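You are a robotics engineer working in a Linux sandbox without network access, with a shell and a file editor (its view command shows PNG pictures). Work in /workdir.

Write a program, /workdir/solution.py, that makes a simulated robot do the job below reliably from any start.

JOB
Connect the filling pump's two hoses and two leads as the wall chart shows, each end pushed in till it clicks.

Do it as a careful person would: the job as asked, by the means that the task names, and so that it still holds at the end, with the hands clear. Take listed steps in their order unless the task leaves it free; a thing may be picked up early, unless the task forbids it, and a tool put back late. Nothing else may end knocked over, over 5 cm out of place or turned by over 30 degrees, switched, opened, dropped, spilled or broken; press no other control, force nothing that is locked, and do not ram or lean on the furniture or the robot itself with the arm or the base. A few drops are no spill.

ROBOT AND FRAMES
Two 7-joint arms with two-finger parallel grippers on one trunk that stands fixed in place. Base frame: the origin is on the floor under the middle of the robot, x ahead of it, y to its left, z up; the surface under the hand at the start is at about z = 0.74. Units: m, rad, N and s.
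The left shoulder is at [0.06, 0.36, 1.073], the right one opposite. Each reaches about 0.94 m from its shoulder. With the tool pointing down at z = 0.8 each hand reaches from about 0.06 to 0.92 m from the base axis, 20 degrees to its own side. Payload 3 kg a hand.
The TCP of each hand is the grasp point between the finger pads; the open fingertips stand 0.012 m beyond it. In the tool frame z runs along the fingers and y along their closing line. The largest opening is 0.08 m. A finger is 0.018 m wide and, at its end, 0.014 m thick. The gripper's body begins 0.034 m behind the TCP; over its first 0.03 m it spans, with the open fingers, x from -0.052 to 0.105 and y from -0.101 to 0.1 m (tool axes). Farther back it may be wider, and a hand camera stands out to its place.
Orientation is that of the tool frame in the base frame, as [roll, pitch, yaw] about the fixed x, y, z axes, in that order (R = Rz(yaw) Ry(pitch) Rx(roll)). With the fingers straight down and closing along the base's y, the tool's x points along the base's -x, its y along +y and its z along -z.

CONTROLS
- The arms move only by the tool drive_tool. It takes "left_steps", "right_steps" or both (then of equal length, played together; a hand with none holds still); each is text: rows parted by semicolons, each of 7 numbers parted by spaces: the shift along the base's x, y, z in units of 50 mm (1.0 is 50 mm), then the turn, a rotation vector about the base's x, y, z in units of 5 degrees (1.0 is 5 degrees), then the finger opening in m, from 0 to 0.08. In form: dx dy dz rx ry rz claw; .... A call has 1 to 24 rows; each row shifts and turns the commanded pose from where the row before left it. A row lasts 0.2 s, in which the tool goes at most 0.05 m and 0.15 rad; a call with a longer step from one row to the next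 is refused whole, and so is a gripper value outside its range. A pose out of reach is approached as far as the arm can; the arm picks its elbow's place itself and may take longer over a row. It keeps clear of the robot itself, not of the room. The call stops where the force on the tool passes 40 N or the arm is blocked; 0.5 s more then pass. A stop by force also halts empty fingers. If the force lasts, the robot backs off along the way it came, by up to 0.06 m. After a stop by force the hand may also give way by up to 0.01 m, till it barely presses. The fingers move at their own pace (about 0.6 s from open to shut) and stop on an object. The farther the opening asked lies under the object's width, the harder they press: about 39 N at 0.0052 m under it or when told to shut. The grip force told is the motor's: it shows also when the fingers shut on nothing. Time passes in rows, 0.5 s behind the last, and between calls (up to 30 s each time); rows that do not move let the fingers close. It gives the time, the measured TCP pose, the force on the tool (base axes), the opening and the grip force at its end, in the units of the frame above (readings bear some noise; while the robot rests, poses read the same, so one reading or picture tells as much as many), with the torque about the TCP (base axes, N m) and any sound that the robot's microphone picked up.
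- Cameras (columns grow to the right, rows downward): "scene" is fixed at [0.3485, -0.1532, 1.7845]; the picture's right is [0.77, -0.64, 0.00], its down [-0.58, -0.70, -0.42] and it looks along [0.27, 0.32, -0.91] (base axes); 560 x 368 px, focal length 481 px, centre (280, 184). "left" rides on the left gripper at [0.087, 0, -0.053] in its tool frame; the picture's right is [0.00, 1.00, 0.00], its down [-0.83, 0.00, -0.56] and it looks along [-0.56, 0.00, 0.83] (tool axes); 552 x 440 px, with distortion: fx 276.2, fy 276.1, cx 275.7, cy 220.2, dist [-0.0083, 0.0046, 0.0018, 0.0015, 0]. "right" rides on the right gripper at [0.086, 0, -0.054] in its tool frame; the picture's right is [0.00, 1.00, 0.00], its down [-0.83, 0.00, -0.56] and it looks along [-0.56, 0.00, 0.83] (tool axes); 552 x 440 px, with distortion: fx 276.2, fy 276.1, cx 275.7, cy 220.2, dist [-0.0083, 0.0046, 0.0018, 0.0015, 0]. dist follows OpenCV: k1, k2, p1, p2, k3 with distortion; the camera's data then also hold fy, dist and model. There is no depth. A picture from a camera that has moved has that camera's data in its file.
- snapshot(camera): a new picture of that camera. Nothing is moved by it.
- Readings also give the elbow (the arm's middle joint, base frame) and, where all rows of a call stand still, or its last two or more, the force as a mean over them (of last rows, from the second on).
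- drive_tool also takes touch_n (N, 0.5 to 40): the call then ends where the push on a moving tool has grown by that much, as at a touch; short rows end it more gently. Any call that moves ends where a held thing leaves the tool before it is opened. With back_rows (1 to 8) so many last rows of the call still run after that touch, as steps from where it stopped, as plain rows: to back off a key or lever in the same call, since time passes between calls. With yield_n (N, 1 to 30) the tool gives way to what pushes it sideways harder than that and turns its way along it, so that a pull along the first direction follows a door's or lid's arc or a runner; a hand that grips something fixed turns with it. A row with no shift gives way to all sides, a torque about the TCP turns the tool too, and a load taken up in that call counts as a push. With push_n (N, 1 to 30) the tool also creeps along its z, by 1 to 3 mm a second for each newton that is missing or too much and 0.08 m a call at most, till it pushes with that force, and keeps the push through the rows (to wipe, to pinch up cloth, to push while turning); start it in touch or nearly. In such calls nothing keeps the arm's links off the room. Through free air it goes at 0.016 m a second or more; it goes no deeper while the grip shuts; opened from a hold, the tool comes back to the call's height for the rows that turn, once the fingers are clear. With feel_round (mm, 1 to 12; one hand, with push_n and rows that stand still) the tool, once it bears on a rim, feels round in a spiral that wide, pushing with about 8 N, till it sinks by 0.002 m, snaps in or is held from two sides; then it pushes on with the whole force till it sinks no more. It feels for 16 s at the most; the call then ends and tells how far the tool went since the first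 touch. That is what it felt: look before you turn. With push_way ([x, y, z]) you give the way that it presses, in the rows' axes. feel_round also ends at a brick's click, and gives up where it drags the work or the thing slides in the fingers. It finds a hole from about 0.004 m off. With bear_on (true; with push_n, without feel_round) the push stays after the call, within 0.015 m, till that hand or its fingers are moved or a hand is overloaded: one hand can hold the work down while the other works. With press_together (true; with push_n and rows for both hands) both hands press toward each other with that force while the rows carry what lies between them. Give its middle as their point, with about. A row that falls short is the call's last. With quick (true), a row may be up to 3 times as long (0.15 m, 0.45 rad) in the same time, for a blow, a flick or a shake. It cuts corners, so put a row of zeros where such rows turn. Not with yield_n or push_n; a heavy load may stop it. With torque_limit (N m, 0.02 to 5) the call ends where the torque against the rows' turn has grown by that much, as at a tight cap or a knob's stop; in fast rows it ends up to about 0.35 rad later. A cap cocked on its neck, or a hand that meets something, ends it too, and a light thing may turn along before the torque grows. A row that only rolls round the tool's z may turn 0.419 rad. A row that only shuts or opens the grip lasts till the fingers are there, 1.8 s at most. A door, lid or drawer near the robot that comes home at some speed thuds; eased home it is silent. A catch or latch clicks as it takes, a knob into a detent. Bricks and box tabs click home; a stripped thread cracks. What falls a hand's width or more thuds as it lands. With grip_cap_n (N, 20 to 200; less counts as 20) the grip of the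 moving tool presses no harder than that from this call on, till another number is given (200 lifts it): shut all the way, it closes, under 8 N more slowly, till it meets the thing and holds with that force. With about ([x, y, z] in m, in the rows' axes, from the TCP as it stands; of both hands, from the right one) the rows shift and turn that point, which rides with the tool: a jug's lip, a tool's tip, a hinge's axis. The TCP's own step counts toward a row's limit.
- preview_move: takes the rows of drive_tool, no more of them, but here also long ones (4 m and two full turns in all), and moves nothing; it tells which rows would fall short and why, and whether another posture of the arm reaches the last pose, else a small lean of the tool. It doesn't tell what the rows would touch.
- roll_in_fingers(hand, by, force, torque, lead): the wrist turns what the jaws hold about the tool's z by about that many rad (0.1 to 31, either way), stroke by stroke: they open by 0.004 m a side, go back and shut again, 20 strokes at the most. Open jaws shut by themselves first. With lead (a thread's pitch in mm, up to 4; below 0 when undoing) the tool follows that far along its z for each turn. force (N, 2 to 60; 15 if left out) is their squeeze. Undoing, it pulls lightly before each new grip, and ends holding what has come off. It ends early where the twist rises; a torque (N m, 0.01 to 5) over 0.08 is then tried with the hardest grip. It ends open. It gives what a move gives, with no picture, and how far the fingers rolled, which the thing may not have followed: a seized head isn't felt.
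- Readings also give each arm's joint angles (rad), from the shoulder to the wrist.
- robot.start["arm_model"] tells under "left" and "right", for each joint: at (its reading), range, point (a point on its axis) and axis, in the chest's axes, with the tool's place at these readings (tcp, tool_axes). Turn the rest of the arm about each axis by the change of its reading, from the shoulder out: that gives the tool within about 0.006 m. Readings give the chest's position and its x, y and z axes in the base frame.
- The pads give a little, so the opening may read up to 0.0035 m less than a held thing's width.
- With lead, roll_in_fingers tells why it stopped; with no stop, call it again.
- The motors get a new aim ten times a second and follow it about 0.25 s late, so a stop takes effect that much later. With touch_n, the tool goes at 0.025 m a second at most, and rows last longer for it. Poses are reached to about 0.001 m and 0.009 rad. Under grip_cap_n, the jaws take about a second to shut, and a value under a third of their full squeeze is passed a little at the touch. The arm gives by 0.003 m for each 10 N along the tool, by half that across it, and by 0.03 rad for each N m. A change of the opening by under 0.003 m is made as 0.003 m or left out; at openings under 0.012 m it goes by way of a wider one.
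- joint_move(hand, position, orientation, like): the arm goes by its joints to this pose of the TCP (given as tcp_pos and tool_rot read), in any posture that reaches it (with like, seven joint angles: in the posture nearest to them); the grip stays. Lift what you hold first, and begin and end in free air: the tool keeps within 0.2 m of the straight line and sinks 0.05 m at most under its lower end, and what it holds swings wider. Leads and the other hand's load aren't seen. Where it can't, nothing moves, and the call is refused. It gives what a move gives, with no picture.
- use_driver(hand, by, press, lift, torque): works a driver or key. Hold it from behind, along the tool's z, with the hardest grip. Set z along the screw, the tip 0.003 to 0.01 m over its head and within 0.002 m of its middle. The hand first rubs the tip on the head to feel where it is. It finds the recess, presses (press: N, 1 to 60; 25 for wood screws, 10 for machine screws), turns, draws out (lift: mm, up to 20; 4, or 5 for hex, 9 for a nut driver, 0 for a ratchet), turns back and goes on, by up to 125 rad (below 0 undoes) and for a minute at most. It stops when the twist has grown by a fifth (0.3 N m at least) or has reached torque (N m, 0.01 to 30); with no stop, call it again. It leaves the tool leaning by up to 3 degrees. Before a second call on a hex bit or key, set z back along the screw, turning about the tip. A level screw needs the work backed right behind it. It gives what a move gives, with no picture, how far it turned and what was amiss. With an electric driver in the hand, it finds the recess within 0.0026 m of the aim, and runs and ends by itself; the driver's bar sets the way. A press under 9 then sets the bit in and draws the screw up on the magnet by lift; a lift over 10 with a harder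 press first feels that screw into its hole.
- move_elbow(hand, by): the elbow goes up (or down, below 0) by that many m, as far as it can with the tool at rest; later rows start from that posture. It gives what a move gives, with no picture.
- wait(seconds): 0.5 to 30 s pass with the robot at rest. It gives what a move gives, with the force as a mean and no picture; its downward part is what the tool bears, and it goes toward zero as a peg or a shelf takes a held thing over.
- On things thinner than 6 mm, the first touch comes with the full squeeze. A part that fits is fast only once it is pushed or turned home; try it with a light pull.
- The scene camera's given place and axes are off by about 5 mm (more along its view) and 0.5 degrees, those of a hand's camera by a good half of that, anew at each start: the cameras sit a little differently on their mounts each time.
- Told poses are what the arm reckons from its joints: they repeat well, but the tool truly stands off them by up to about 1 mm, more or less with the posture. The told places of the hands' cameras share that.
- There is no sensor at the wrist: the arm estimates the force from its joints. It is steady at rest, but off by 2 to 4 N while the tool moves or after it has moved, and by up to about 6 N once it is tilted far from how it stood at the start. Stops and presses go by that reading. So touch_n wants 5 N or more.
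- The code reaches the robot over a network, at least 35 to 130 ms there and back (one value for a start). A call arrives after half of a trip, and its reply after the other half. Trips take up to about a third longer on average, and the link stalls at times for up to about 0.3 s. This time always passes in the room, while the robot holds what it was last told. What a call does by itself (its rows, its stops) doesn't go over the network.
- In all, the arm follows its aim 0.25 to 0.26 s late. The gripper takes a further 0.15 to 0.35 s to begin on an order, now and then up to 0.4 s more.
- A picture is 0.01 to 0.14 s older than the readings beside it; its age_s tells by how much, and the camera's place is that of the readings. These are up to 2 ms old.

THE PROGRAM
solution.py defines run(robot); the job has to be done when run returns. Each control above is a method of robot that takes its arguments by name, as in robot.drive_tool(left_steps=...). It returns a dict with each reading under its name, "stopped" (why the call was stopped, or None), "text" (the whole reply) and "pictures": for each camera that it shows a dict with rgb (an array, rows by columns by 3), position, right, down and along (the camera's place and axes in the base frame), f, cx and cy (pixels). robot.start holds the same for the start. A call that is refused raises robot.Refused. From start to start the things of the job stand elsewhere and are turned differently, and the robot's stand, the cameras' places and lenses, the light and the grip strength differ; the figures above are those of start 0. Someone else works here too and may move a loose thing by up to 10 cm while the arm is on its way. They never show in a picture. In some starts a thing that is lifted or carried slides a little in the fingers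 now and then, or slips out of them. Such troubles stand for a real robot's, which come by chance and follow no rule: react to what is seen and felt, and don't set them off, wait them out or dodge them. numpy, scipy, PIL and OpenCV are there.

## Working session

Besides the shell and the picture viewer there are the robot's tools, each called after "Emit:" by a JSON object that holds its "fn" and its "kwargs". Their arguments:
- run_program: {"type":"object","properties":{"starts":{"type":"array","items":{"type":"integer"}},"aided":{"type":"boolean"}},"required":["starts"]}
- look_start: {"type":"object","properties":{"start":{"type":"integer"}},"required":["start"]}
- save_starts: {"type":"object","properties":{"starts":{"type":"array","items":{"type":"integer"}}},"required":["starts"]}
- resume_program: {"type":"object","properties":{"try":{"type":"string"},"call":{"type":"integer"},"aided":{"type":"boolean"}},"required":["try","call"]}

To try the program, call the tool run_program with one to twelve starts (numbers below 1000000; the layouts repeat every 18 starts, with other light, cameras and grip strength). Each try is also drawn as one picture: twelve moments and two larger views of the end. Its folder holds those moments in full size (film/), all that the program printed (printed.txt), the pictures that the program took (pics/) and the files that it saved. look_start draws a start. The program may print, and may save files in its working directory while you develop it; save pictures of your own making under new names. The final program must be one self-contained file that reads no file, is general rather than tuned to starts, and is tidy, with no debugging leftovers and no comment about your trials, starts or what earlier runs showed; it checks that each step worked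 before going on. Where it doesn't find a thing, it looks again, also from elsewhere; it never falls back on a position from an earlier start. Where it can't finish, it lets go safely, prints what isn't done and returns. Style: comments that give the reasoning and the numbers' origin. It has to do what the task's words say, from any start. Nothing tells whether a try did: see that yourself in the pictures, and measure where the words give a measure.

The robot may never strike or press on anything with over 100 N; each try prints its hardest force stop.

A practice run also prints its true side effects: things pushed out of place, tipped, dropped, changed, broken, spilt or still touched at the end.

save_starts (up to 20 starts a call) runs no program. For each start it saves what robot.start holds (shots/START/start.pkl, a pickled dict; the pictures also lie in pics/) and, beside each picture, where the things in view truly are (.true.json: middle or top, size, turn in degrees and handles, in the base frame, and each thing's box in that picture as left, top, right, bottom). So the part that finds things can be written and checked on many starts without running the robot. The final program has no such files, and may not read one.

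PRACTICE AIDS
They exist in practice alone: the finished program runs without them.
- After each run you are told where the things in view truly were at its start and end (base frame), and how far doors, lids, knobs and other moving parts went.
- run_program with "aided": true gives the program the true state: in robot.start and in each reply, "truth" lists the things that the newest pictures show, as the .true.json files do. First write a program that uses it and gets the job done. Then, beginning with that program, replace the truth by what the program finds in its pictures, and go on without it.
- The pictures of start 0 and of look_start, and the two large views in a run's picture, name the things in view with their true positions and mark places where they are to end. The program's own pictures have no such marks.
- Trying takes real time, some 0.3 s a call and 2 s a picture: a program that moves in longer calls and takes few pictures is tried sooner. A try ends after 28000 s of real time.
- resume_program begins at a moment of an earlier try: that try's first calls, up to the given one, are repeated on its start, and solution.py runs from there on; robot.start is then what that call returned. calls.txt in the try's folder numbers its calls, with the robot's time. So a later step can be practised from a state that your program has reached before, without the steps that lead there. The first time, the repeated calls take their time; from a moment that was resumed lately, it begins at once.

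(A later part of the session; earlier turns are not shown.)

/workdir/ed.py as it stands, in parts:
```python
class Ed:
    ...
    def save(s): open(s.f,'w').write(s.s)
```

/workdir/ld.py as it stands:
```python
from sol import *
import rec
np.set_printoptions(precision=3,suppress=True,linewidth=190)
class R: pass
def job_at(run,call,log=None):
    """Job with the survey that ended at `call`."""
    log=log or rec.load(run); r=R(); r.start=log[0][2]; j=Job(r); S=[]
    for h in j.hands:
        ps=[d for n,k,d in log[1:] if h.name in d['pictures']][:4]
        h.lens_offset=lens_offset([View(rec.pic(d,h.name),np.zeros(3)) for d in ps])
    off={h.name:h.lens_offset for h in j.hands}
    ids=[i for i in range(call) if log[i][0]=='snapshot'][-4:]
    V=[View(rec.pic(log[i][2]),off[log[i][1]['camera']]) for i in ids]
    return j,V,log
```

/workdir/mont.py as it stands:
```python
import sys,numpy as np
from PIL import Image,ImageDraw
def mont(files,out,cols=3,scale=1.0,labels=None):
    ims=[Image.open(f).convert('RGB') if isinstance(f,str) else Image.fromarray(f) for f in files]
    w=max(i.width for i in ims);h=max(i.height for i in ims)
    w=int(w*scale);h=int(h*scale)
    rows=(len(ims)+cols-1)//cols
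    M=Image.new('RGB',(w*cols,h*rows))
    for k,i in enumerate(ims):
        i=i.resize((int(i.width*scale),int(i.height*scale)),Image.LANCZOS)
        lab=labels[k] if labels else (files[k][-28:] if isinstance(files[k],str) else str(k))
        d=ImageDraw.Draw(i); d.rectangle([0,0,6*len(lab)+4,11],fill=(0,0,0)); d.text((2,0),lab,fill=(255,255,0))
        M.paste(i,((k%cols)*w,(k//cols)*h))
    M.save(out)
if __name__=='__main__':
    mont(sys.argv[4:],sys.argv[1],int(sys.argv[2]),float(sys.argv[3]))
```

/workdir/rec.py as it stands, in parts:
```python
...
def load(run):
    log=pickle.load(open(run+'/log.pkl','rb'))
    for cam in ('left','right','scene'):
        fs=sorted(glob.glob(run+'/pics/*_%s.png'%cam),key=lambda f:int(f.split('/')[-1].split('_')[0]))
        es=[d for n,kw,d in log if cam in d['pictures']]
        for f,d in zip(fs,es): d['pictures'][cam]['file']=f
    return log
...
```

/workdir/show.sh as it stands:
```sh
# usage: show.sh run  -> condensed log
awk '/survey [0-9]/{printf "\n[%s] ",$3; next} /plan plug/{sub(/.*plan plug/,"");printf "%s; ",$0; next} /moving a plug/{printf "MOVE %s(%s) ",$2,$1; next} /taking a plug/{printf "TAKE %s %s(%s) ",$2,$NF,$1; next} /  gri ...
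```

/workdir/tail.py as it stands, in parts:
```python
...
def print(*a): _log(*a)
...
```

```bash
cd /workdir; python3 mont.py v/d.png 4 0.42 runs/014_start55/bench*.jpg runs/014_start61/bench*.jpg;  for s in 55 61; do echo "== $s"; sh show.sh 014_start$s | sed 's/aim([a-z0-9]*) p9:[-0-9.]* //g' | cut -c1-300; done; grep "way hand" runs/014_start55/dev.txt | cut -c9-150
```

```text
== 55
push 0.7216 False; push 0.7216 True; push 0.7217 True; push 0.7220 True; push 0.7219 True; push 0.7215 True; 
[1] [ 606.6 -127. ] yaw -102 fit 0.83 raised 0.0 to [ 596.7 -152.3]; MOVE yellow(64) gy -102 tilt 8 open 26 b0.0 h 14.1 gap 12.1; 
[2] TAKE yellow SWITCH(94) gy -42 tilt 30 open 35 b0.0 h None gap 34.5; 
[3] TAKE black POWER(118) gy -95 tilt 30 open 27 b0.0 h 16.1 gap 12.2; p24:-25.5CLICK 
[4] TAKE black DC(168) gy 80 tilt 30 open 27 b0.0 h 15.8 gap 12.1; p24:-25.4CLICK 
[5] TAKE yellow SWITCH(203) gy -74 tilt 30 open 35 b0.0 h 16.3 gap 12.1; p24:-27.2CLICK 
[6] TAKE yellow SIGNAL(251) gy -100 tilt 30 open 27 b0.0 h 16.0 gap 12.1; p24:-24.8CLICK 
[7] TAKE blue IN(286) gy 107 tilt 30 open 39 b0.0 h 15.9 gap 15.8; p24:-25.7CLICK 
[8] [525. -82.9] yaw -99 fit 0.85 raised 0.0 to [ 531.7 -177.3]; MOVE red(337) gy -99 tilt 8 open 30 b0.0 h 14.0 gap 15.8; 
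[9] TAKE red OUT(367) gy -71 tilt 30 open 31 b0.0 h 16.1 gap 15.8; p24:-24.7CLICK 
[10] 417 Stopped: no plug can be reached 419 Not done: the blue hose is not in can OUTLET. 419 Not done: the red hose is not in nozzle INLET. 
== 61
push 0.7454 False; push 0.7199 True; push 0.7714 True; push 0.7715 True; push 0.7715 True; push 0.7716 True; push 0.7720 True; 
[1] TAKE black DC(85) gy 84 tilt 30 open 27 b0.0 h 16.0 gap 12.1; p24:-25.3CLICK 
[2] TAKE black POWER(135) gy -119 tilt 30 open 27 b0.0 h 15.9 gap 12.1; p24:-27.1CLICK 
[3] [ 646.7 -145.7] yaw -85 fit 0.90 raised 0.0 to [ 568.5 -149.1]; MOVE yellow(180) gy -85 tilt 8 open 14 b0.031 h 13.5 gap 2.3; 
[4] TAKE yellow SWITCH(210) gy -93 tilt 30 open 35 b0.0 h 16.0 gap 12.1; p24:-26.0CLICK 
[5] TAKE yellow SIGNAL(260) gy -70 tilt 30 open 27 b0.0 h 16.2 gap 11.9; p24:-26.4CLICK 
[6] TAKE blue IN(295) gy 90 tilt 30 open 31 b0.0 h 15.8 gap 15.7; p24:-29.5 rock:-29.1 rock:-25.3CLICK 
[7] TAKE red OUT(367) gy -78 tilt 30 open 31 b0.0 h 15.9 gap 15.7; p24:-34.4 rock:-33.2 rock:-32.3 430 !! move right short [13.2 -1.6 0.9] at [731.9 71.2 795.3] stopped False push 0.7709 True; 
[8] TAKE blue OUTLET(478) gy 72 tilt 30 open 31 b0.0 h 15.8 gap 15.7; p24:-25.0CLICK 
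[9] TAKE red OUT(513) gy 41 tilt 30 open 31 b0.0 h 15.8 gap 15.7; p24:-25.6CLICK 
[10] 572 Stopped: no plug can be reached 574 Not done: the red hose is not in nozzle INLET. 
way hand [530.3  13.  460.3] far [[546.0, 110.0, 120.0, 6]] goal [557.8 373.4] 70 []
way hand [554.7 221.6 460.4] far [[543.0, 186.0, 120.0, 20]] goal [557.8 373.4] 70 []
way hand [579.2 430.1 460. ] far [[567.0, 588.0, 137.0, 22]] goal [557.8 373.4] 70 []
way hand [578.2 430.5 402.3] far [[555.0, 405.0, 59.0, 17]] goal [557.8 373.4] 70 []
way hand [554.2 363.8 336.9] far [[540.0, 463.0, 17.0, 34]] goal [557.8 373.4] 70 []
way hand [530.2 297.8 271.5] far [[533.0, 457.0, 9.0, 79]] goal [557.8 373.4] 70 []
way hand [518.2 230.7 207.1] far [[535.0, 453.0, 6.0, 90]] goal [557.8 373.4] 70 []
way hand [569.8 191.1 140.7] far [[533.0, 454.0, 6.0, 90]] goal [557.8 373.4] 70 []
way hand [532.7 -71.3 460.9] far [[502.0, 29.0, 118.0, 8]] goal [ 548.7 -193. ] -85 []
way hand [ 542.8 -162.5  460.1] far [[497.0, -75.0, 121.0, 15]] goal [ 548.7 -193. ] -85 []
way hand [ 553.4 -252.7  459.7] far [[509.0, -218.0, 116.0, 17]] goal [ 548.7 -193. ] -85 []
way hand [ 554.4 -252.1  402. ] far [[552.0, -355.0, 58.0, 11]] goal [ 548.7 -193. ] -85 []
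way hand [ 547.9 -183.6  336.5] far [[538.0, -321.0, 16.0, 46]] goal [ 548.7 -193. ] -85 []
way hand [ 541.7 -113.6  272.1] far [[536.0, -315.0, 8.0, 80]] goal [ 548.7 -193. ] -85 []
way hand [535.8 -42.7 206.6] far [[536.0, -314.0, 6.0, 90]] goal [ 548.7 -193. ] -85 []
way hand [570.3  11.3 142.3] far [[532.0, -291.0, 6.0, 90]] goal [ 548.7 -193. ] -85 []
way hand [531.  311.6 640.9] far [[575.0, 154.0, 139.0, 8]] goal [531.2 443.5] 70 []
way hand [543.5 408.5 639.2] far [[358.0, 362.0, 145.0, 11]] goal [531.2 443.5] 70 []
way hand [553.3 505.1 640.9] far [[547.0, 641.0, 135.0, 6]] goal [531.2 443.5] 70 []
way hand [552.8 504.4 569.3] far [[572.0, 565.0, 60.0, 11]] goal [531.2 443.5] 70 []
way hand [514.5 396.7 461.2] far [[437.0, 588.0, 22.0, 28]] goal [531.2 443.5] 70 []
way hand [473.5 283.1 356.1] far [[444.0, 602.0, 8.0, 90]] goal [531.2 443.5] 70 []
way hand [469.1 174.3 248.8] far [[444.0, 602.0, 8.0, 90]] goal [531.2 443.5] 70 []
way hand [569.4 133.8 141.6] far [[433.0, 576.0, 8.0, 90]] goal [531.2 443.5] 70 []
way hand [531.9 -96.5 640.8] far [[488.0, -34.0, 128.0, 6]] goal [ 576.4 -211.6] -55 []
way hand [ 573.5 -180.5  638.8] far [[455.0, -241.0, 134.0, 10]] goal [ 576.4 -211.6] -55 []
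way hand [ 613.2 -264.6  640.4] far [[577.0, -429.0, 140.0, 9]] goal [ 576.4 -211.6] -55 []
way hand [ 613.2 -265.8  568.4] far [[575.0, -418.0, 66.0, 7]] goal [ 576.4 -211.6] -55 []
way hand [ 548.3 -170.   463.4] far [[531.0, -279.0, 17.0, 49]] goal [ 576.4 -211.6] -55 []
way hand [478.6 -72.3 355. ] far [[532.0, -273.0, 9.0, 90]] goal [ 576.4 -211.6] -55 []
way hand [469.7  34.  249. ] far [[578.0, -315.0, 8.0, 90]] goal [ 576.4 -211.6] -55 []
way hand [569.4  75.5 142.4] far [[561.0, -327.0, 8.0, 90]] goal [ 576.4 -211.6] -55 []
```

View /workdir/v/d.png

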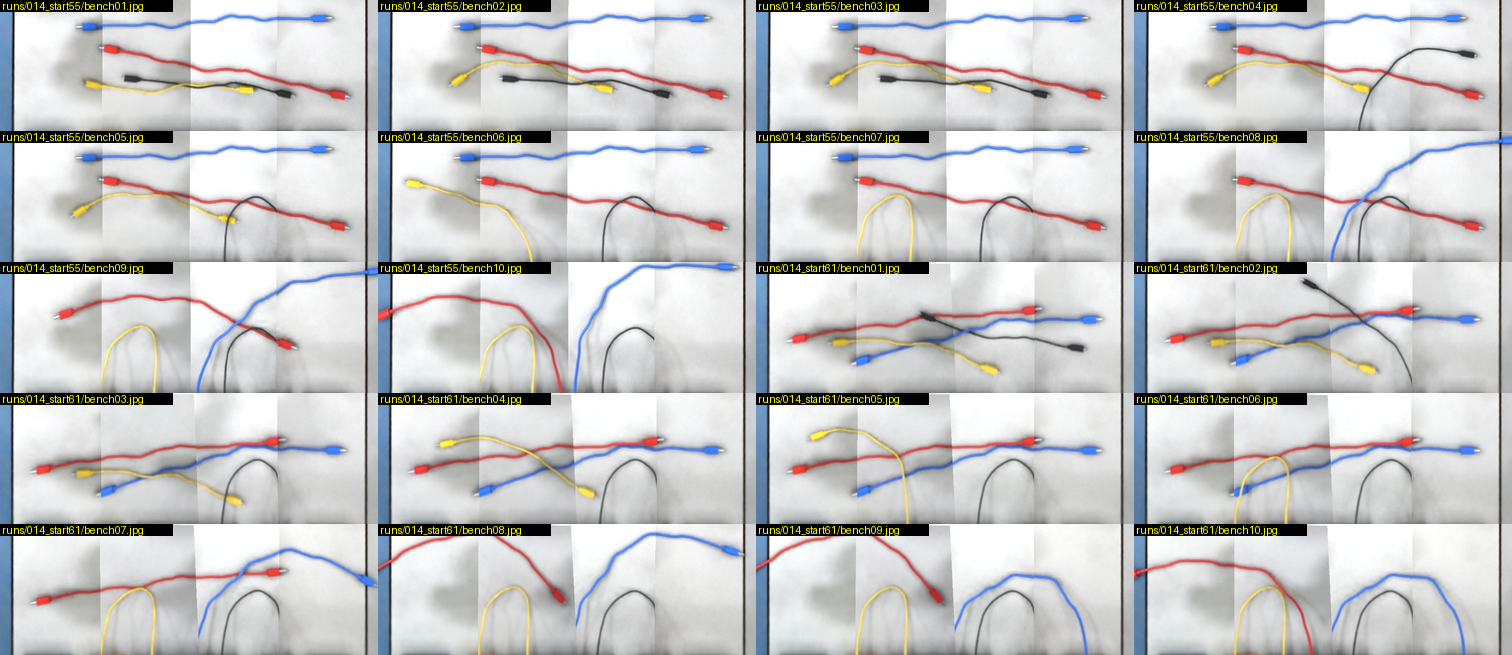

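```bash
cd /workdir; for s in 54 60 61 58; do echo "== $s"; grep -E "taking|grasp|aim|push 24|rock" runs/014_start$s/dev.txt | awk '/taking/{printf "\n%s %s %s: ",$1,$2,$NF; n=0; next} /grasp/{sub(/.*grasp /,"");sub(/front.*gap/,"gap");sub(/err along.side.z/,"e");printf "%s | ",$0; next} /aim/{n++; if(n==1){sub(/.*true-believed/,"tb");sub(/true z-790 [-0-9]*/,"");printf "%s ",$0}; next} /push 24/{printf "(%d) p%s%s ",n,$6,($10=="True"?"C":"");next} /rock/{printf "r%s%s ",$6,($8=="True"?"C":"")}' | tr -s ' '; done
```

```text
== 54

118 yellow SIGNAL: r yaw -66 fit 0.87 gap 12.1 e [ 2. -0.1 -1. ] tilt 90 z 7 -> 90 z 7 | tb [-2.7 -0.1 -0.2] tilt 90 (1) p-24.7C 
196 yellow SWITCH: l yaw 42 fit 0.86 gap 11.8 e [ 2. 0. -1.] tilt 85 z 7 -> 85 z 7 | tb [-2.2 0. 1.5] tilt 85 (1) p-30.1 r-25.4C 
231 black POWER: l yaw 2 fit 0.65 gap 12.1 e [ 6.9 0.7 -6. ] tilt 97 z 12 -> 97 z 12 | tb [-6.7 -0.4 6. ] tilt 104 (1) p-29.6 r-29.2 r-29.1 
301 black POWER: l yaw -71 fit 0.71 gap 12.1 e [ 2.1 0.3 -1. ] tilt 90 z 7 -> 90 z 7 | tb [-2.7 -0.1 0.5] tilt 90 (1) p-25.1C 
350 black DC: l yaw 78 fit 0.72 gap 11.8 e [ 0.9 0.4 -1. ] tilt 89 z 7 -> 89 z 7 | tb [-0.7 -0.2 0.6] tilt 89 (3) p-25.8C 
393 red OUT: r yaw -96 fit 0.77 gap 15.8 e [ 2. -4.2 -1.1] tilt 90 z 9 -> 90 z 9 | tb [-2.6 -0.9 2.7] tilt 101 
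494 red OUT: r yaw 45 fit 0.89 gap 15.5 e [ 0.6 -0.1 -1.1] tilt 90 z 9 -> 90 z 9 | tb [-1.2 -0.8 -0. ] tilt 91 (1) p-25.5C 
543 blue OUTLET: l yaw 103 fit 0.73 gap 15.8 e [ 1. 0.8 -1.1] tilt 91 z 9 -> 91 z 9 | tb [-0.7 -0.1 1.1] tilt 94 (5) p-33.0 r-31.9 r-31.1 
670 blue OUTLET: l yaw 69 fit 0.77 gap 15.5 e [ 1. -1.3 -1.1] tilt 91 z 9 -> 91 z 9 | tb [-1. -0.2 1.1] tilt 95 (2) p-42.4 r-42.4 r-42.3 
747 blue OUTLET: l yaw 66 fit 0.80 gap 15.8 e [ 0.5 -0.3 -1.1] tilt 91 z 9 -> 91 z 9 | tb [-0.6 -0.4 2.6] tilt 101 
849 blue OUTLET: l yaw 38 fit 0.82 gap 15.8 e [ 0.7 -5.2 -0.1] tilt 90 z 8 -> 90 z 8 | tb [-0.2 -0.8 2.1] tilt 95 
949 blue IN: l yaw 63 fit 0.79 gap 15.5 e [ 0.9 0.3 -0.1] tilt 90 z 8 -> 90 z 8 | tb [-0.7 -0.2 1.5] tilt 94 (5) p-32.4 r-32.1 r-31.7 
1040 blue IN: l yaw -39 fit 0.85 gap 15.8 e [ 1.5 -0.5 -0.1] tilt 90 z 8 -> 90 z 8 | tb [-0.9 -0.1 4.2] tilt 105 (2) p-41.0 r-39.5 r-37.0 
1117 blue OUTLET: l yaw -38 fit 0.85 gap 15.5 e [ 1.3 0.3 -0.1] tilt 90 z 8 -> 90 z 8 | tb [-1.3 0.2 1. ] tilt 93 (1) p-26.2C 
1166 blue IN: l yaw -80 fit 0.70 gap 15.8 e [ 1.6 0.1 -1.1] tilt 90 z 9 -> 90 z 9 | tb [-1.4 0.3 -0.2] tilt 90 (1) p-24.8C == 60

90 black POWER: l yaw 76 fit 0.76 gap 12.0 e [ 1.6 0.8 -1. ] tilt 90 z 7 -> 90 z 7 | tb [-1. 0. -0.] tilt 89 (1) p-25.9C 
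138 black DC: l yaw 96 fit 0.59 gap 12.0 e [ 1.7 -0.5 -1. ] tilt 90 z 7 -> 90 z 7 | tb [-1.7 -0.2 0.5] tilt 90 (3) p-25.2C 
212 yellow SWITCH: r yaw -52 fit 0.88 gap 12.0 e [ 1.4 -0.8 -1. ] tilt 90 z 7 -> 90 z 7 | tb [-2.6 7.1 1.1] tilt 93 (2) p-85.5 r-84.4 r-83.5 
294 yellow SWITCH: r yaw -84 fit 0.87 gap 12.0 e [1.2 4.8 0. ] tilt 90 z 6 -> 90 z 6 | tb [-0.1 3.4 0.4] tilt 90 (2) p-102.8 r-99.2 r-96.2 
378 yellow SWITCH: r yaw -42 fit 0.88 gap 12.0 e [ 2.1 -0.1 -1. ] tilt 90 z 7 -> 90 z 7 | tb [-3.2 7.3 0.9] tilt 90 (2) p-78.9 r-77.7 r-76.8 
460 blue OUTLET: l yaw 108 fit 0.75 gap 15.6 e [ 1.4 0.7 -1.1] tilt 90 z 9 -> 90 z 9 | tb [-1.3 -0.1 2.1] tilt 95 
559 blue OUTLET: l yaw 63 fit 0.88 gap 15.6 e [ 1.1 0. -1.1] tilt 90 z 9 -> 90 z 9 | tb [-0.8 0.1 1.1] tilt 93 (1) p-25.3C 
608 blue IN: l yaw -91 fit 0.86 gap 15.6 e [ 0.7 -0.4 -1.1] tilt 90 z 9 -> 90 z 9 | tb [-1.3 -0.2 0.5] tilt 90 (1) p-25.5C 
641 red INLET: l yaw -76 fit 0.85 gap 15.6 e [ 1.4 0.1 -1.1] tilt 91 z 9 -> 91 z 9 | tb [-1.6 -0.9 2.6] tilt 101 
745 red INLET: l yaw -60 fit 0.88 gap 15.6 e [ 1.4 -0.2 -0.1] tilt 90 z 8 -> 90 z 8 | tb [-2. 0.2 0.5] tilt 90 (1) p-24.7C 
826 red OUT: l yaw 50 fit 0.86 gap 15.6 e [ 1.3 0.7 -0.1] tilt 90 z 8 -> 90 z 8 | tb [-2. -0.5 -0.2] tilt 90 (1) p-24.7C 
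860 yellow SIGNAL: l yaw -91 fit 0.86 gap 12.0 e [ 2. 0.1 -1. ] tilt 86 z 7 -> 86 z 7 | tb [-1.9 0.1 2. ] tilt 91 (1) p-24.9C 
939 yellow SWITCH: l yaw 54 fit 0.88 gap 12.6 e [ 1.8 -0.2 -1. ] tilt 90 z 7 -> 90 z 7 | tb [-1.8 -0.5 1.1] tilt 90 (1) p-24.9C == 61

85 black DC: l yaw 84 fit 0.76 gap 12.1 e [ 1.9 -0.1 -1. ] tilt 90 z 7 -> 90 z 7 | tb [-1.7 0.4 1.3] tilt 92 (1) p-25.3C 
135 black POWER: l yaw -119 fit 0.68 gap 12.1 e [ 0.3 -0.2 -1. ] tilt 90 z 7 -> 90 z 7 | tb [ 0.3 -0.4 0.1] tilt 91 (3) p-27.1C 
210 yellow SWITCH: r yaw -78 fit 0.89 gap 12.1 e [ 0.4 5. -1. ] tilt 90 z 7 -> 90 z 7 | tb [-0.5 -0.3 -0.1] tilt 90 (1) p-26.0C 
260 yellow SIGNAL: r yaw -70 fit 0.88 gap 11.9 e [ 0.4 -0. -1. ] tilt 91 z 7 -> 91 z 7 | tb [-0.2 -0.5 0.9] tilt 91 (1) p-26.4C 
295 blue IN: l yaw 90 fit 0.70 gap 15.7 e [ 1.5 0.7 -0.1] tilt 90 z 8 -> 90 z 8 | tb [-2. 0.4 1.5] tilt 94 (5) p-29.5 r-29.1 r-25.3C 
367 red OUT: r yaw -78 fit 0.70 gap 15.7 e [ 0.1 -0.5 -1.1] tilt 91 z 9 -> 91 z 9 | tb [-0.2 -0.5 2. ] tilt 97 (5) p-34.4 r-33.2 r-32.3 
478 blue OUTLET: l yaw 72 fit 0.78 gap 15.7 e [ 1.8 0.9 -0.1] tilt 90 z 8 -> 90 z 8 | tb [-2.6 -0.3 0.4] tilt 90 (1) p-25.0C 
513 red OUT: r yaw 41 fit 0.88 gap 15.7 e [ 1.3 0.3 -0.1] tilt 90 z 8 -> 90 z 8 | tb [-1.6 0.5 -0.2] tilt 90 (3) p-25.6C == 58

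83 black POWER: l yaw 102 fit 0.67 gap 12.1 e [ 1.4 0.3 -1. ] tilt 90 z 7 -> 90 z 7 | tb [-0.9 0.4 1.9] tilt 96 (3) p-25.0C 
142 black DC: l yaw 111 fit 0.72 gap 12.1 e [ 0.7 -0.3 -1. ] tilt 89 z 7 -> 89 z 7 | tb [-0.7 0.2 0.5] tilt 94 (1) p-25.3C 
266 yellow SWITCH: r yaw -80 fit 0.83 gap 12.1 e [-0.4 -4.8 -1. ] tilt 89 z 7 -> 89 z 7 | tb [ 0.5 0.1 -0.7] tilt 89 (4) p-27.3C 
328 yellow SIGNAL: r yaw -88 fit 0.81 gap 12.1 e [ 1.5 0.2 -1. ] tilt 89 z 7 -> 89 z 7 | tb [-1.3 -0.7 0.4] tilt 90 (4) p-24.7C 
465 red OUT: r yaw -80 fit 0.57 gap 15.6 e [ 0.1 0.6 -0.1] tilt 90 z 8 -> 90 z 8 | tb [-1.3 -0.2 1.3] tilt 92 (1) p-27.3C 
814 blue IN: l yaw 65 fit 0.87 gap 15.6 e [ 1.4 -0. -1.1] tilt 90 z 9 -> 90 z 9 | tb [-1.7 0.3 1.2] tilt 93 (3) p-24.5C 
```

```bash
cd /workdir; sh show.sh 014_start56 | sed 's/aim([a-z0-9]*) p9:[-0-9.]* //g' | cut -c1-200 | head -24; python3 mont.py v/d.png 4 0.42 $(ls runs/014_start56/bench*.jpg | head -20)
```

```text
push 0.7219 True; push 0.7213 True; push 0.7209 True; push 0.7218 True; push 0.7217 True; 
[1] TAKE black POWER(61) gy 67 tilt 30 open 35 b0.0 h 16.4 gap 11.9; p24:-26.8CLICK 
[2] [522. 393.6] yaw -133 fit 0.53 raised 4.5 to [596.7 377.5]; MOVE black(119) 
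[3] [579.9 376.5] yaw 152 fit 0.52 raised 0.0 to [596.7 447.5]; MOVE black(148) gy 152 tilt 8 open 26 b0.0 h 14.4 gap 12.3; 
[4] [596.8 441. ] yaw 109 fit 0.74 raised 0.0 to [486.7 352.5]; MOVE black(178) gy 109 tilt 8 open 26 b0.0 h 14.1 gap 12.3; 
[5] [452.5 358.2] yaw 116 fit 0.61 raised 0.0 to [596.7 287.5]; MOVE black(208) gy 116 tilt 8 open 26 b0.0 h 14.0 gap 12.3; 
[6] [564.5 289.9] yaw 86 fit 0.65 raised 7.5 to [526.7 137.5]; MOVE black(239) 
[7] [564.5 294.6] yaw -112 fit 0.61 raised 7.5 to [531.7 47.5]; MOVE black(261) 
[8] [574.2 270.1] yaw -66 fit 0.59 raised 7.5 to [591.7 52.5]; MOVE black(283) 
[9] TAKE black DC(312) gy 30 tilt 30 open 53 b0.0 h 15.9 gap 12.3; p24:-21.1 rock:-15.0 rock:-14.6 
[10] TAKE black DC(369) 
[11] TAKE black DC(385) 
[12] [598.4 281.3] yaw -138 fit 0.51 raised 0.0 to [592. 287.]; MOVE black(401) gy 54 tilt 8 open 38 b0.031 h 14.1 gap 3.5; 
[13] [622.7 307.3] yaw 55 fit 0.53 raised 0.0 to [596.7 117.5]; MOVE black(432) gy 30 tilt 8 open 45 b0.0 h 14.1 gap 12.3; 
[14] [582.2 109.5] yaw -97 fit 0.62 raised 0.0 to [582.6 57.9]; MOVE black(462) gy -105 tilt 8 open 38 b0.031 h 14.1 gap 12.3; 
[15] [604.7 76.9] yaw -134 fit 0.58 raised 0.0 to [596.7 22.5]; MOVE black(492) gy 1 tilt 8 open 53 b0.0 h 14.5 gap 12.3; 
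[16] TAKE yellow SWITCH(523) gy 8 tilt 30 open 27 b0.0 h 15.9 gap 11.9; p24:-26.2CLICK 
[17] [526.4 -47.7] yaw 85 fit 0.78 raised 0.0 to [566.7 -7.5]; MOVE yellow(572) gy 60 tilt 8 open 31 b0.0 h 14.1 gap 12.3; 
[18] TAKE yellow SIGNAL(602) gy -43 tilt 30 open 27 b0.0 h 15.8 gap 11.9; p24:-25.1CLICK 
[19] [605.1 34.2] yaw -112 fit 0.58 raised 0.0 to [596.7 147.5]; MOVE black(636) gy -87 tilt 26 open 55 b0.0 h 16.0 gap 7.7; 
[20] [502.5 194.2] yaw 111 fit 0.69 raised 0.0 to [531.7 182.5]; MOVE blue(667) gy 111 tilt 8 open 30 b0.0 h 14.2 gap 15.7; 
[21] [563.8 127.3] yaw -167 fit 0.53 raised 4.5 to [596.7 177.5]; MOVE black(697) 
[22] [579.4 167.3] yaw 94 fit 0.61 raised 4.5 to [566.7 292.5]; MOVE black(726) 
[23] TAKE black DC(755) gy 106 tilt 30 open 53 b0.0 h None gap 52.8; 
```

View /workdir/v/d.png

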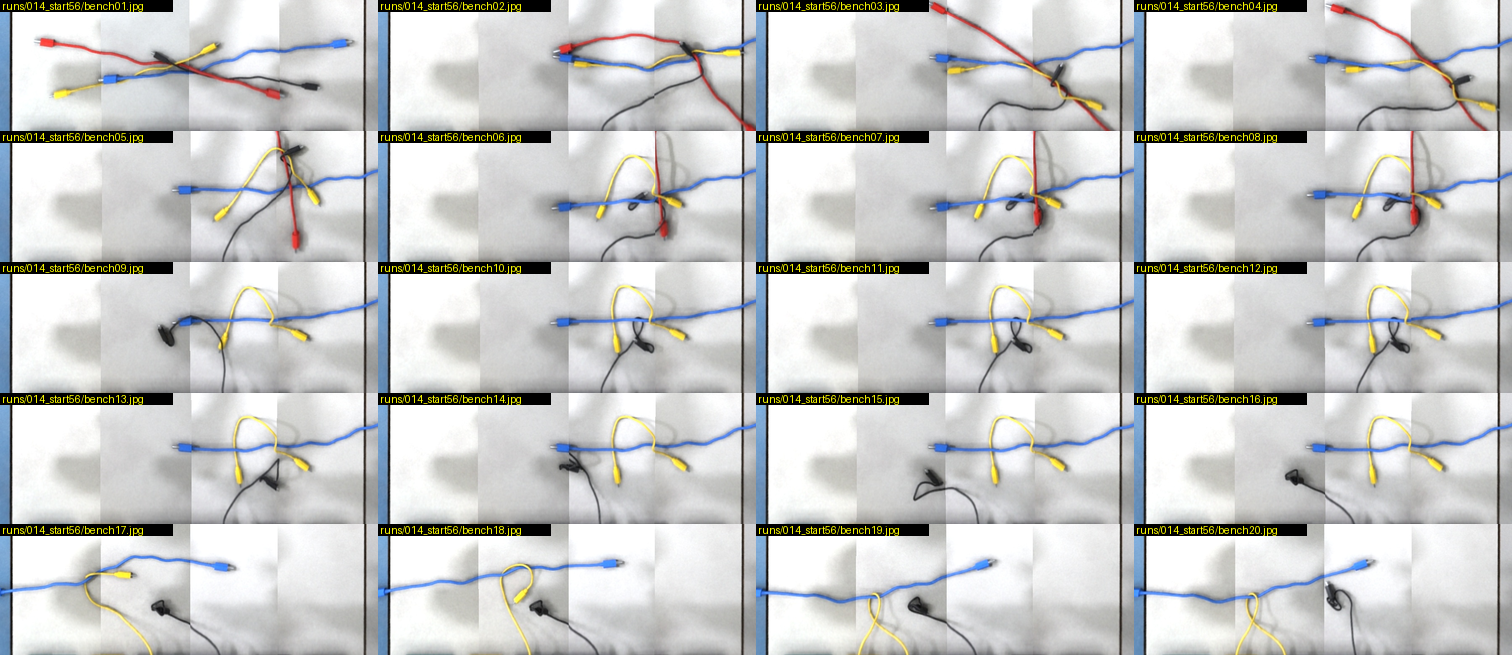

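```bash
cd /workdir; grep "way hand" runs/014_start56/dev.txt | head -9 | cut -c9-260; ls runs/014_start56/pics/*scene.png | head -9; python3 mont.py v/d.png 3 0.9 $(ls runs/014_start56/pics/*scene.png | head -9); python3 - <<'E'
from PIL import Image
im=Image.open('/workdir/runs/014_start56/bench01.jpg'); print(im.size); im.crop((200,60,700,260)).resize((1500,600),Image.LANCZOS).save('/workdir/v/e.png')
E
grep -E "PREVIEW" runs/014_start*/dev.txt | cut -c1-420
```

```text
way hand [531.9 302.5 459.4] far [[514.0, 164.0, 138.0, 43]] goal [570.4 420. ] 85 [('red coupling', 0.105), ('yellow plug', 0.066)]
way hand [553.6 390.8 459.3] far [[507.0, 285.0, 133.0, 42]] goal [570.4 420. ] 85 [('red coupling', 0.097), ('yellow plug', 0.066)]
way hand [575.8 480.5 461.2] far [[530.0, 362.0, 146.0, 48]] goal [570.4 420. ] 85 [('red coupling', 0.098), ('yellow plug', 0.066)]
way hand [576.3 479.8 401.9] far [[532.0, 398.0, 92.0, 60]] goal [570.4 420. ] 85 [('red coupling', 0.021), ('yellow plug', 0.019)]
way hand [569.  409.3 337.2] far [[513.0, 405.0, 41.0, 74]] goal [570.4 420. ] 85 []
way hand [563.8 340.9 271.1] far [[503.0, 408.0, 15.0, 88]] goal [570.4 420. ] 85 []
way hand [557.3 270.2 207. ] far [[503.0, 408.0, 15.0, 88]] goal [570.4 420. ] 85 []
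way hand [574.5 205.7 141. ] far [[505.0, 399.0, 18.0, 100]] goal [570.4 420. ] 85 []
way hand [532.2 188.5 458.9] far [[519.0, 260.0, 146.0, 21]] goal [ 551.  -137.2] -55 [('blue coupling', 0.077)]
runs/014_start56/pics/000_scene.png
runs/014_start56/pics/095_scene.png
runs/014_start56/pics/097_scene.png
runs/014_start56/pics/099_scene.png
runs/014_start56/pics/101_scene.png
runs/014_start56/pics/103_scene.png
runs/014_start56/pics/105_scene.png
runs/014_start56/pics/107_scene.png
runs/014_start56/pics/109_scene.png
(900, 314)
```

View /workdir/v/d.png

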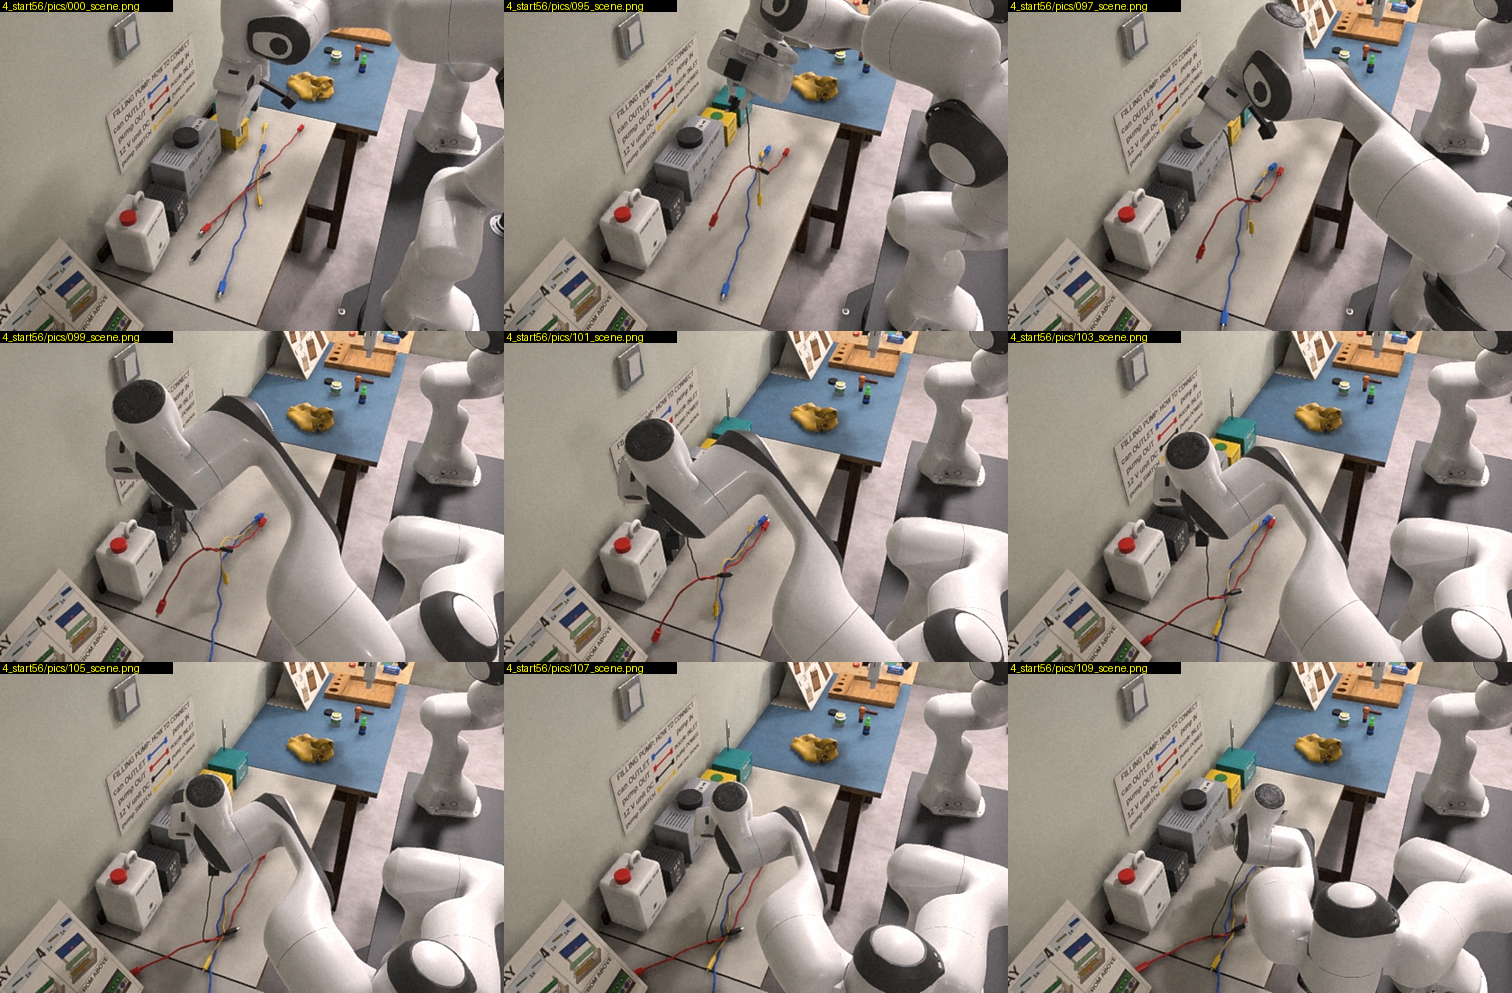

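View /workdir/v/e.png

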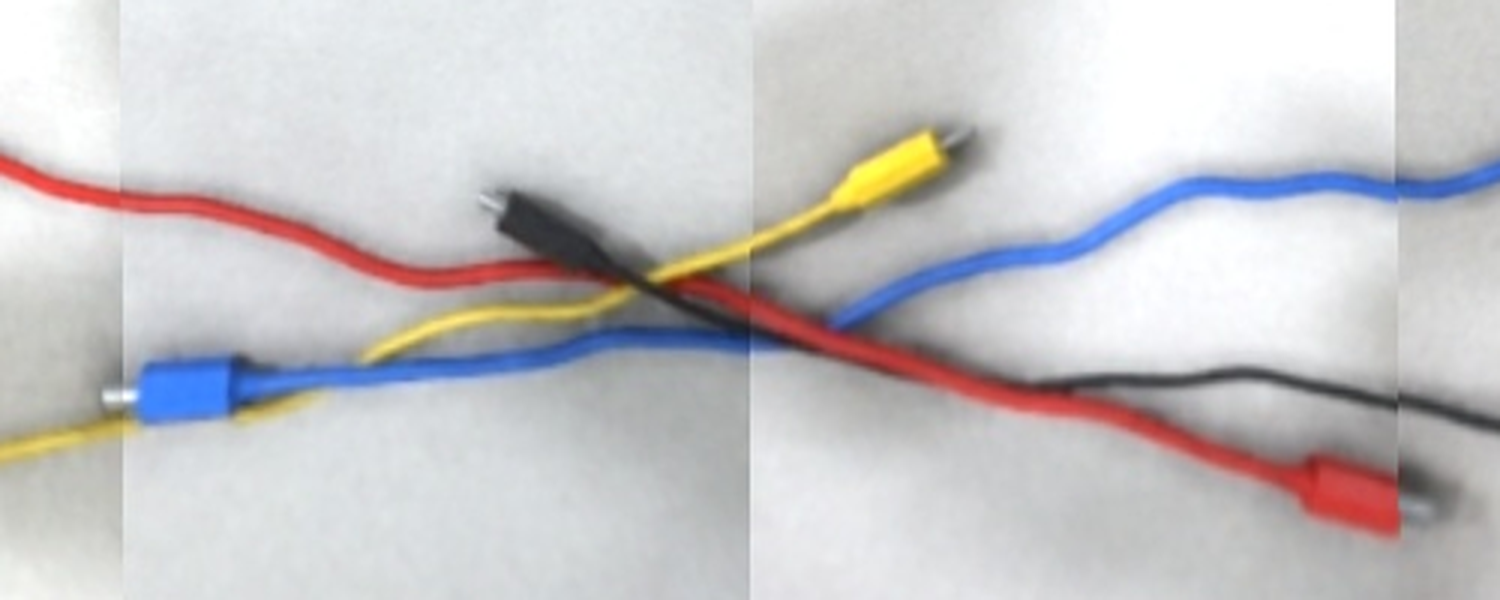

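```bash
cd /workdir; grep -E "!!" runs/014_start60/dev.txt | head -5; cat > t21.py <<'E'
from ld import *
log=rec.load('runs/014_start60')
for i in range(212,256):
    n,k,d=log[i]
    if n=='preview_move': print(i,d['text'])
    elif 'right_steps' in k or k.get('hand')=='right':
        print(i,n[:5],np.array(d['right_tcp_pos']),np.round(d['right_joint angles'],2),np.round(d['right_elbow'],2),[l[11:170] for l in d['text'].splitlines() if 'reach' in l or 'stopped' in l][:2])
E
python3 t21.py;  python3 mont.py v/d.png 4 0.42 $(ls runs/014_start54/bench*.jpg | head -8) $(ls runs/014_start58/bench*.jpg | head -12) $(ls runs/014_start60/bench*.jpg | head -8)
```

```text
 244       !! move right short [-16.9 -16.6  23.5] at [669.9 103.4 838.5] stopped False
 246       !! move right short [-41.2 -16.1  60.9] at [669.4 103.9 838.7] stopped False
 248       !! move right short [-56.2 -16.5  38.9] at [669.4 103.9 838.7] stopped False
 249       !! move right short [-56.2 -16.5  38.9] at [669.4 103.9 838.7] stopped False
 250       !! move right short [-56.2 -16.5  38.9] at [669.4 103.9 838.7] stopped False
213 joint [ 0.612 -0.139  1.01 ] [ 0.81  0.19 -0.32  2.05 -0.59  0.9   1.77] [ 0.17 -0.28  1.37] []
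214 drive [ 0.648 -0.14   0.885] [ 0.75  0.49 -0.32  1.98 -0.6   0.68  1.84] [ 0.24 -0.23  1.32] []
216 drive [ 0.647 -0.14   0.835] [ 0.75  0.59 -0.34  1.97 -0.62  0.6   1.91] [ 0.25 -0.21  1.29] []
218 drive [ 0.648 -0.14   0.796] [ 0.74  0.68 -0.34  1.94 -0.62  0.54  1.94] [ 0.27 -0.2   1.27] []
220 every row is in reach
221 drive [ 0.648 -0.141  0.766] [ 0.84  0.78 -0.43  1.92 -0.5   0.47  1.88] [ 0.27 -0.18  1.25] []
222 drive [ 0.649 -0.14   0.755] [ 0.91  0.83 -0.5   1.92 -0.38  0.43  1.81] [ 0.26 -0.16  1.23] ["row 9 (right hand): the force on the tool changed by as much as was asked; the commanded pose now lies on the row's line, as far along as the tool got"]
223 drive [ 0.649 -0.14   0.756] [ 0.91  0.83 -0.5   1.92 -0.38  0.43  1.81] [ 0.26 -0.16  1.23] []
224 drive [ 0.649 -0.14   0.756] [ 0.92  0.83 -0.51  1.92 -0.38  0.43  1.82] [ 0.26 -0.16  1.23] []
226 drive [ 0.649 -0.141  0.814] [ 0.94  0.69 -0.53  1.97 -0.39  0.52  1.77] [ 0.24 -0.18  1.27] []
227 drive [ 0.581 -0.038  1.201] [ 1.16  0.18 -0.5   1.6  -0.44  1.42  1.65] [ 0.15 -0.26  1.37] []
229 drive [ 0.586 -0.118  1.2  ] [ 1.19 -0.27 -0.67  2.13 -0.48  0.78  0.63] [ 0.1 -0.4  1.4] []
231 drive [ 0.589 -0.196  1.2  ] [ 1.59 -0.66 -1.16  2.08 -0.27  0.96 -0.68] [ 0.14 -0.53  1.34] []
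233 drive [ 0.588 -0.196  1.142] [ 1.61 -0.66 -1.24  2.19 -0.31  0.84 -0.71] [ 0.15 -0.53  1.34] []
235 drive [ 0.602 -0.127  1.077] [ 1.92 -0.55 -1.5   2.2  -0.26  0.63 -0.67] [ 0.19 -0.48  1.35] []
237 drive [ 0.614 -0.059  1.012] [ 2.37 -0.55 -1.87  2.14 -0.32  0.46 -0.6 ] [ 0.25 -0.43  1.33] []
239 drive [0.625 0.011 0.947] [ 2.76 -0.67 -2.18  2.01 -0.45  0.35 -0.45] [ 0.3  -0.38  1.29] []
241 drive [0.639 0.08  0.882] [ 2.86 -1.07 -2.11  1.73 -1.04  0.5  -0.07] [ 0.37 -0.38  1.19] []
243 drive [0.67  0.103 0.839] [ 2.86 -1.72 -1.61  1.58 -2.15  1.21  0.97] [ 0.38 -0.37  1.02] ['out of reach, approached as far as the arm can: row 7 (row 7: joint 1, 2 at its end (1 is at the shoulder); short by 0.006 m and 0.07 rad)']
245 drive [0.669 0.104 0.839] [ 2.86 -1.72 -1.61  1.58 -2.15  1.21  0.96] [ 0.38 -0.37  1.02] ['out of reach, approached as far as the arm can: row 1 (row 1: joint 1, 2 at its end (1 is at the shoulder); short by 0.019 m and 0.105 rad)']
247 drive [0.669 0.104 0.839] [ 2.86 -1.72 -1.61  1.58 -2.15  1.21  0.96] [ 0.38 -0.37  1.02] ['out of reach, approached as far as the arm can: row 1 (row 1: joint 1, 2 at its end (1 is at the shoulder); short by 0.009 m and 0.052 rad)']
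248 drive [0.669 0.104 0.839] [ 2.86 -1.72 -1.61  1.58 -2.15  1.21  0.96] [ 0.38 -0.37  1.02] ['out of reach, approached as far as the arm can: row 1 (row 1: joint 1, 2 at its end (1 is at the shoulder); short by 0.009 m and 0.052 rad)']
249 drive [0.669 0.104 0.839] [ 2.86 -1.72 -1.61  1.58 -2.15  1.21  0.96] [ 0.38 -0.37  1.02] ['out of reach, approached as far as the arm can: row 1 (row 1: joint 1, 2 at its end (1 is at the shoulder); short by 0.009 m and 0.052 rad)']
251 drive [0.677 0.1   0.84 ] [ 2.86 -1.72 -1.61  1.56 -2.14  1.2   0.96] [ 0.38 -0.37  1.02] []
252 drive [0.676 0.1   0.839] [ 2.86 -1.72 -1.61  1.56 -2.14  1.2   0.96] [ 0.38 -0.37  1.02] ['out of reach, approached as far as the arm can: row 1 (row 1: joint 1, 2 at its end (1 is at the shoulder); short by 0.01 m and 0.0 rad)']
253 drive [0.676 0.1   0.839] [ 2.86 -1.72 -1.61  1.56 -2.14  1.2   0.96] [ 0.38 -0.37  1.02] ['out of reach, approached as far as the arm can: row 1 (row 1: joint 1, 2 at its end (1 is at the shoulder); short by 0.01 m and 0.052 rad)']
254 drive [0.676 0.1   0.839] [ 2.86 -1.72 -1.61  1.56 -2.14  1.2   0.96] [ 0.38 -0.37  1.02] ['out of reach, approached as far as the arm can: row 1 (row 1: joint 1, 2 at its end (1 is at the shoulder); short by 0.01 m and 0.052 rad)']
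255 drive [0.676 0.1   0.839] [ 2.86 -1.72 -1.61  1.56 -2.14  1.2   0.96] [ 0.38 -0.37  1.02] ['out of reach, approached as far as the arm can: row 1 (row 1: joint 1, 2 at its end (1 is at the shoulder); short by 0.01 m and 0.052 rad)']
```

View /workdir/v/d.png

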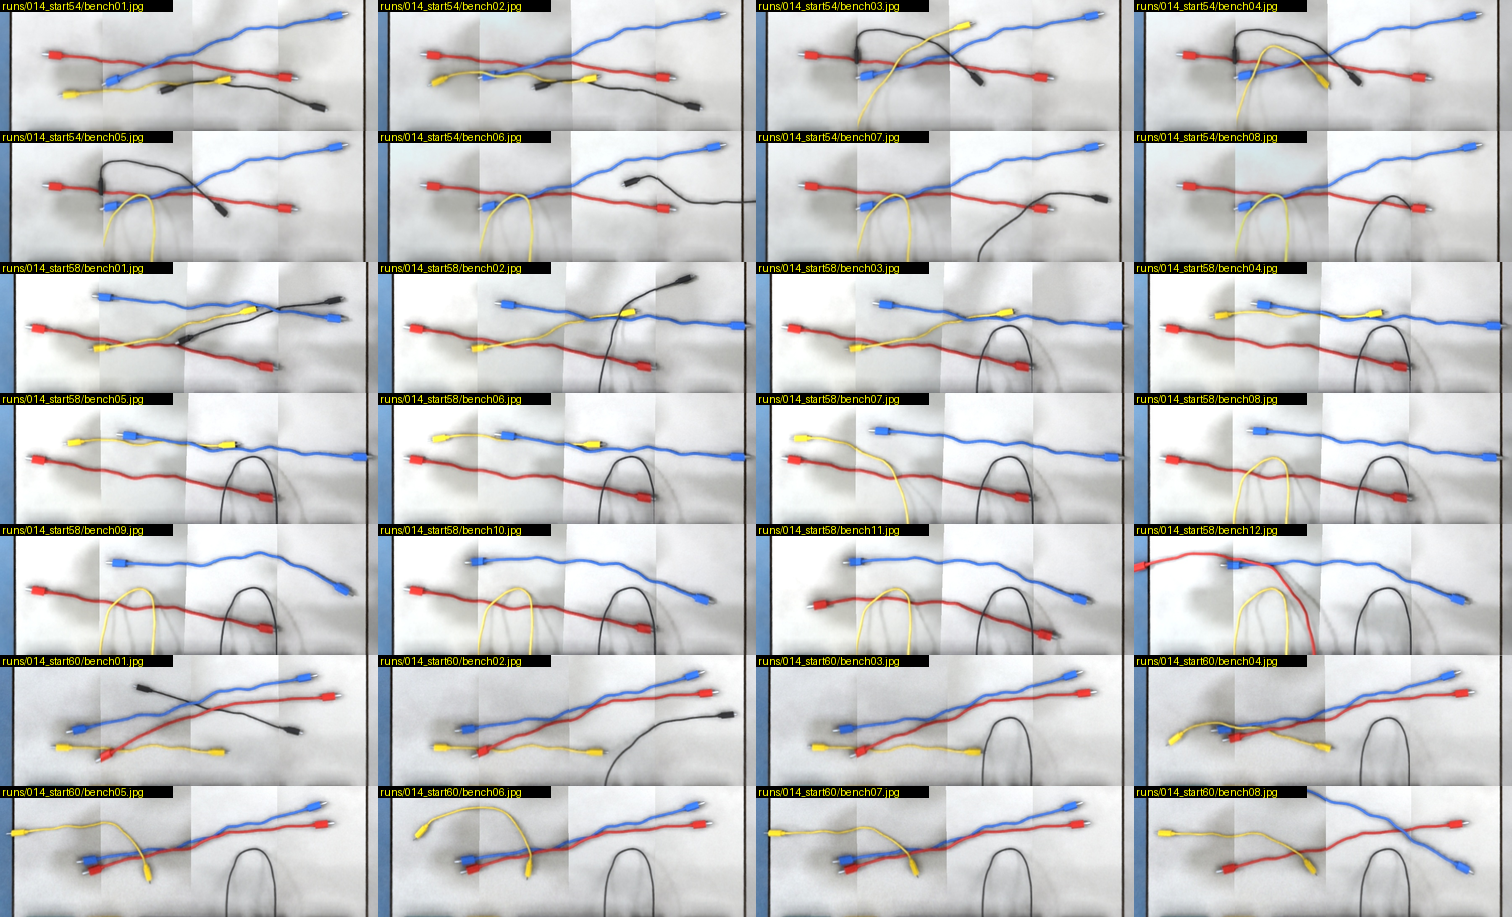

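```bash
cd /workdir; ls runs | tr '\n' ' '; ls shots | tr '\n' ' '; for r in runs/00[5-8]*; do python3 - $r <<'E'
import sys,rec
try:
    log=rec.load(sys.argv[1]); print(sys.argv[1],len(log),''.join(n[0] for n,k,d in log[:60]))
except Exception as e: print(sys.argv[1],'x')
E
done
```

```text
002_start17 003_start17 004_start17 005_start17 006_start16 007_start16 008_start1 008_start10 008_start11 008_start13 008_start14 008_start15 008_start2 008_start3 008_start4 008_start5 008_start8 008_start9 009_start18 009_start19 009_start20 009_start21 009_start22 009_start23 009_start24 009_start25 009_start26 010_start19 011_start18 011_start19 011_start20 011_start23 012_start36 012_start37 012_start38 012_start40 012_start41 012_start42 013_start54 013_start55 013_start56 013_start58 013_start60 013_start61 014_start54 014_start55 014_start56 014_start58 014_start60 014_start61 0 1 10 11 12 13 14 15 16 17 2 3 4 5 6 7 8 9 runs/005_start17 x
runs/006_start16 x
runs/007_start16 x
runs/008_start1 x
runs/008_start10 x
runs/008_start11 x
runs/008_start13 x
runs/008_start14 x
runs/008_start15 x
runs/008_start2 x
runs/008_start3 x
runs/008_start4 x
runs/008_start5 x
runs/008_start8 x
runs/008_start9 x
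```

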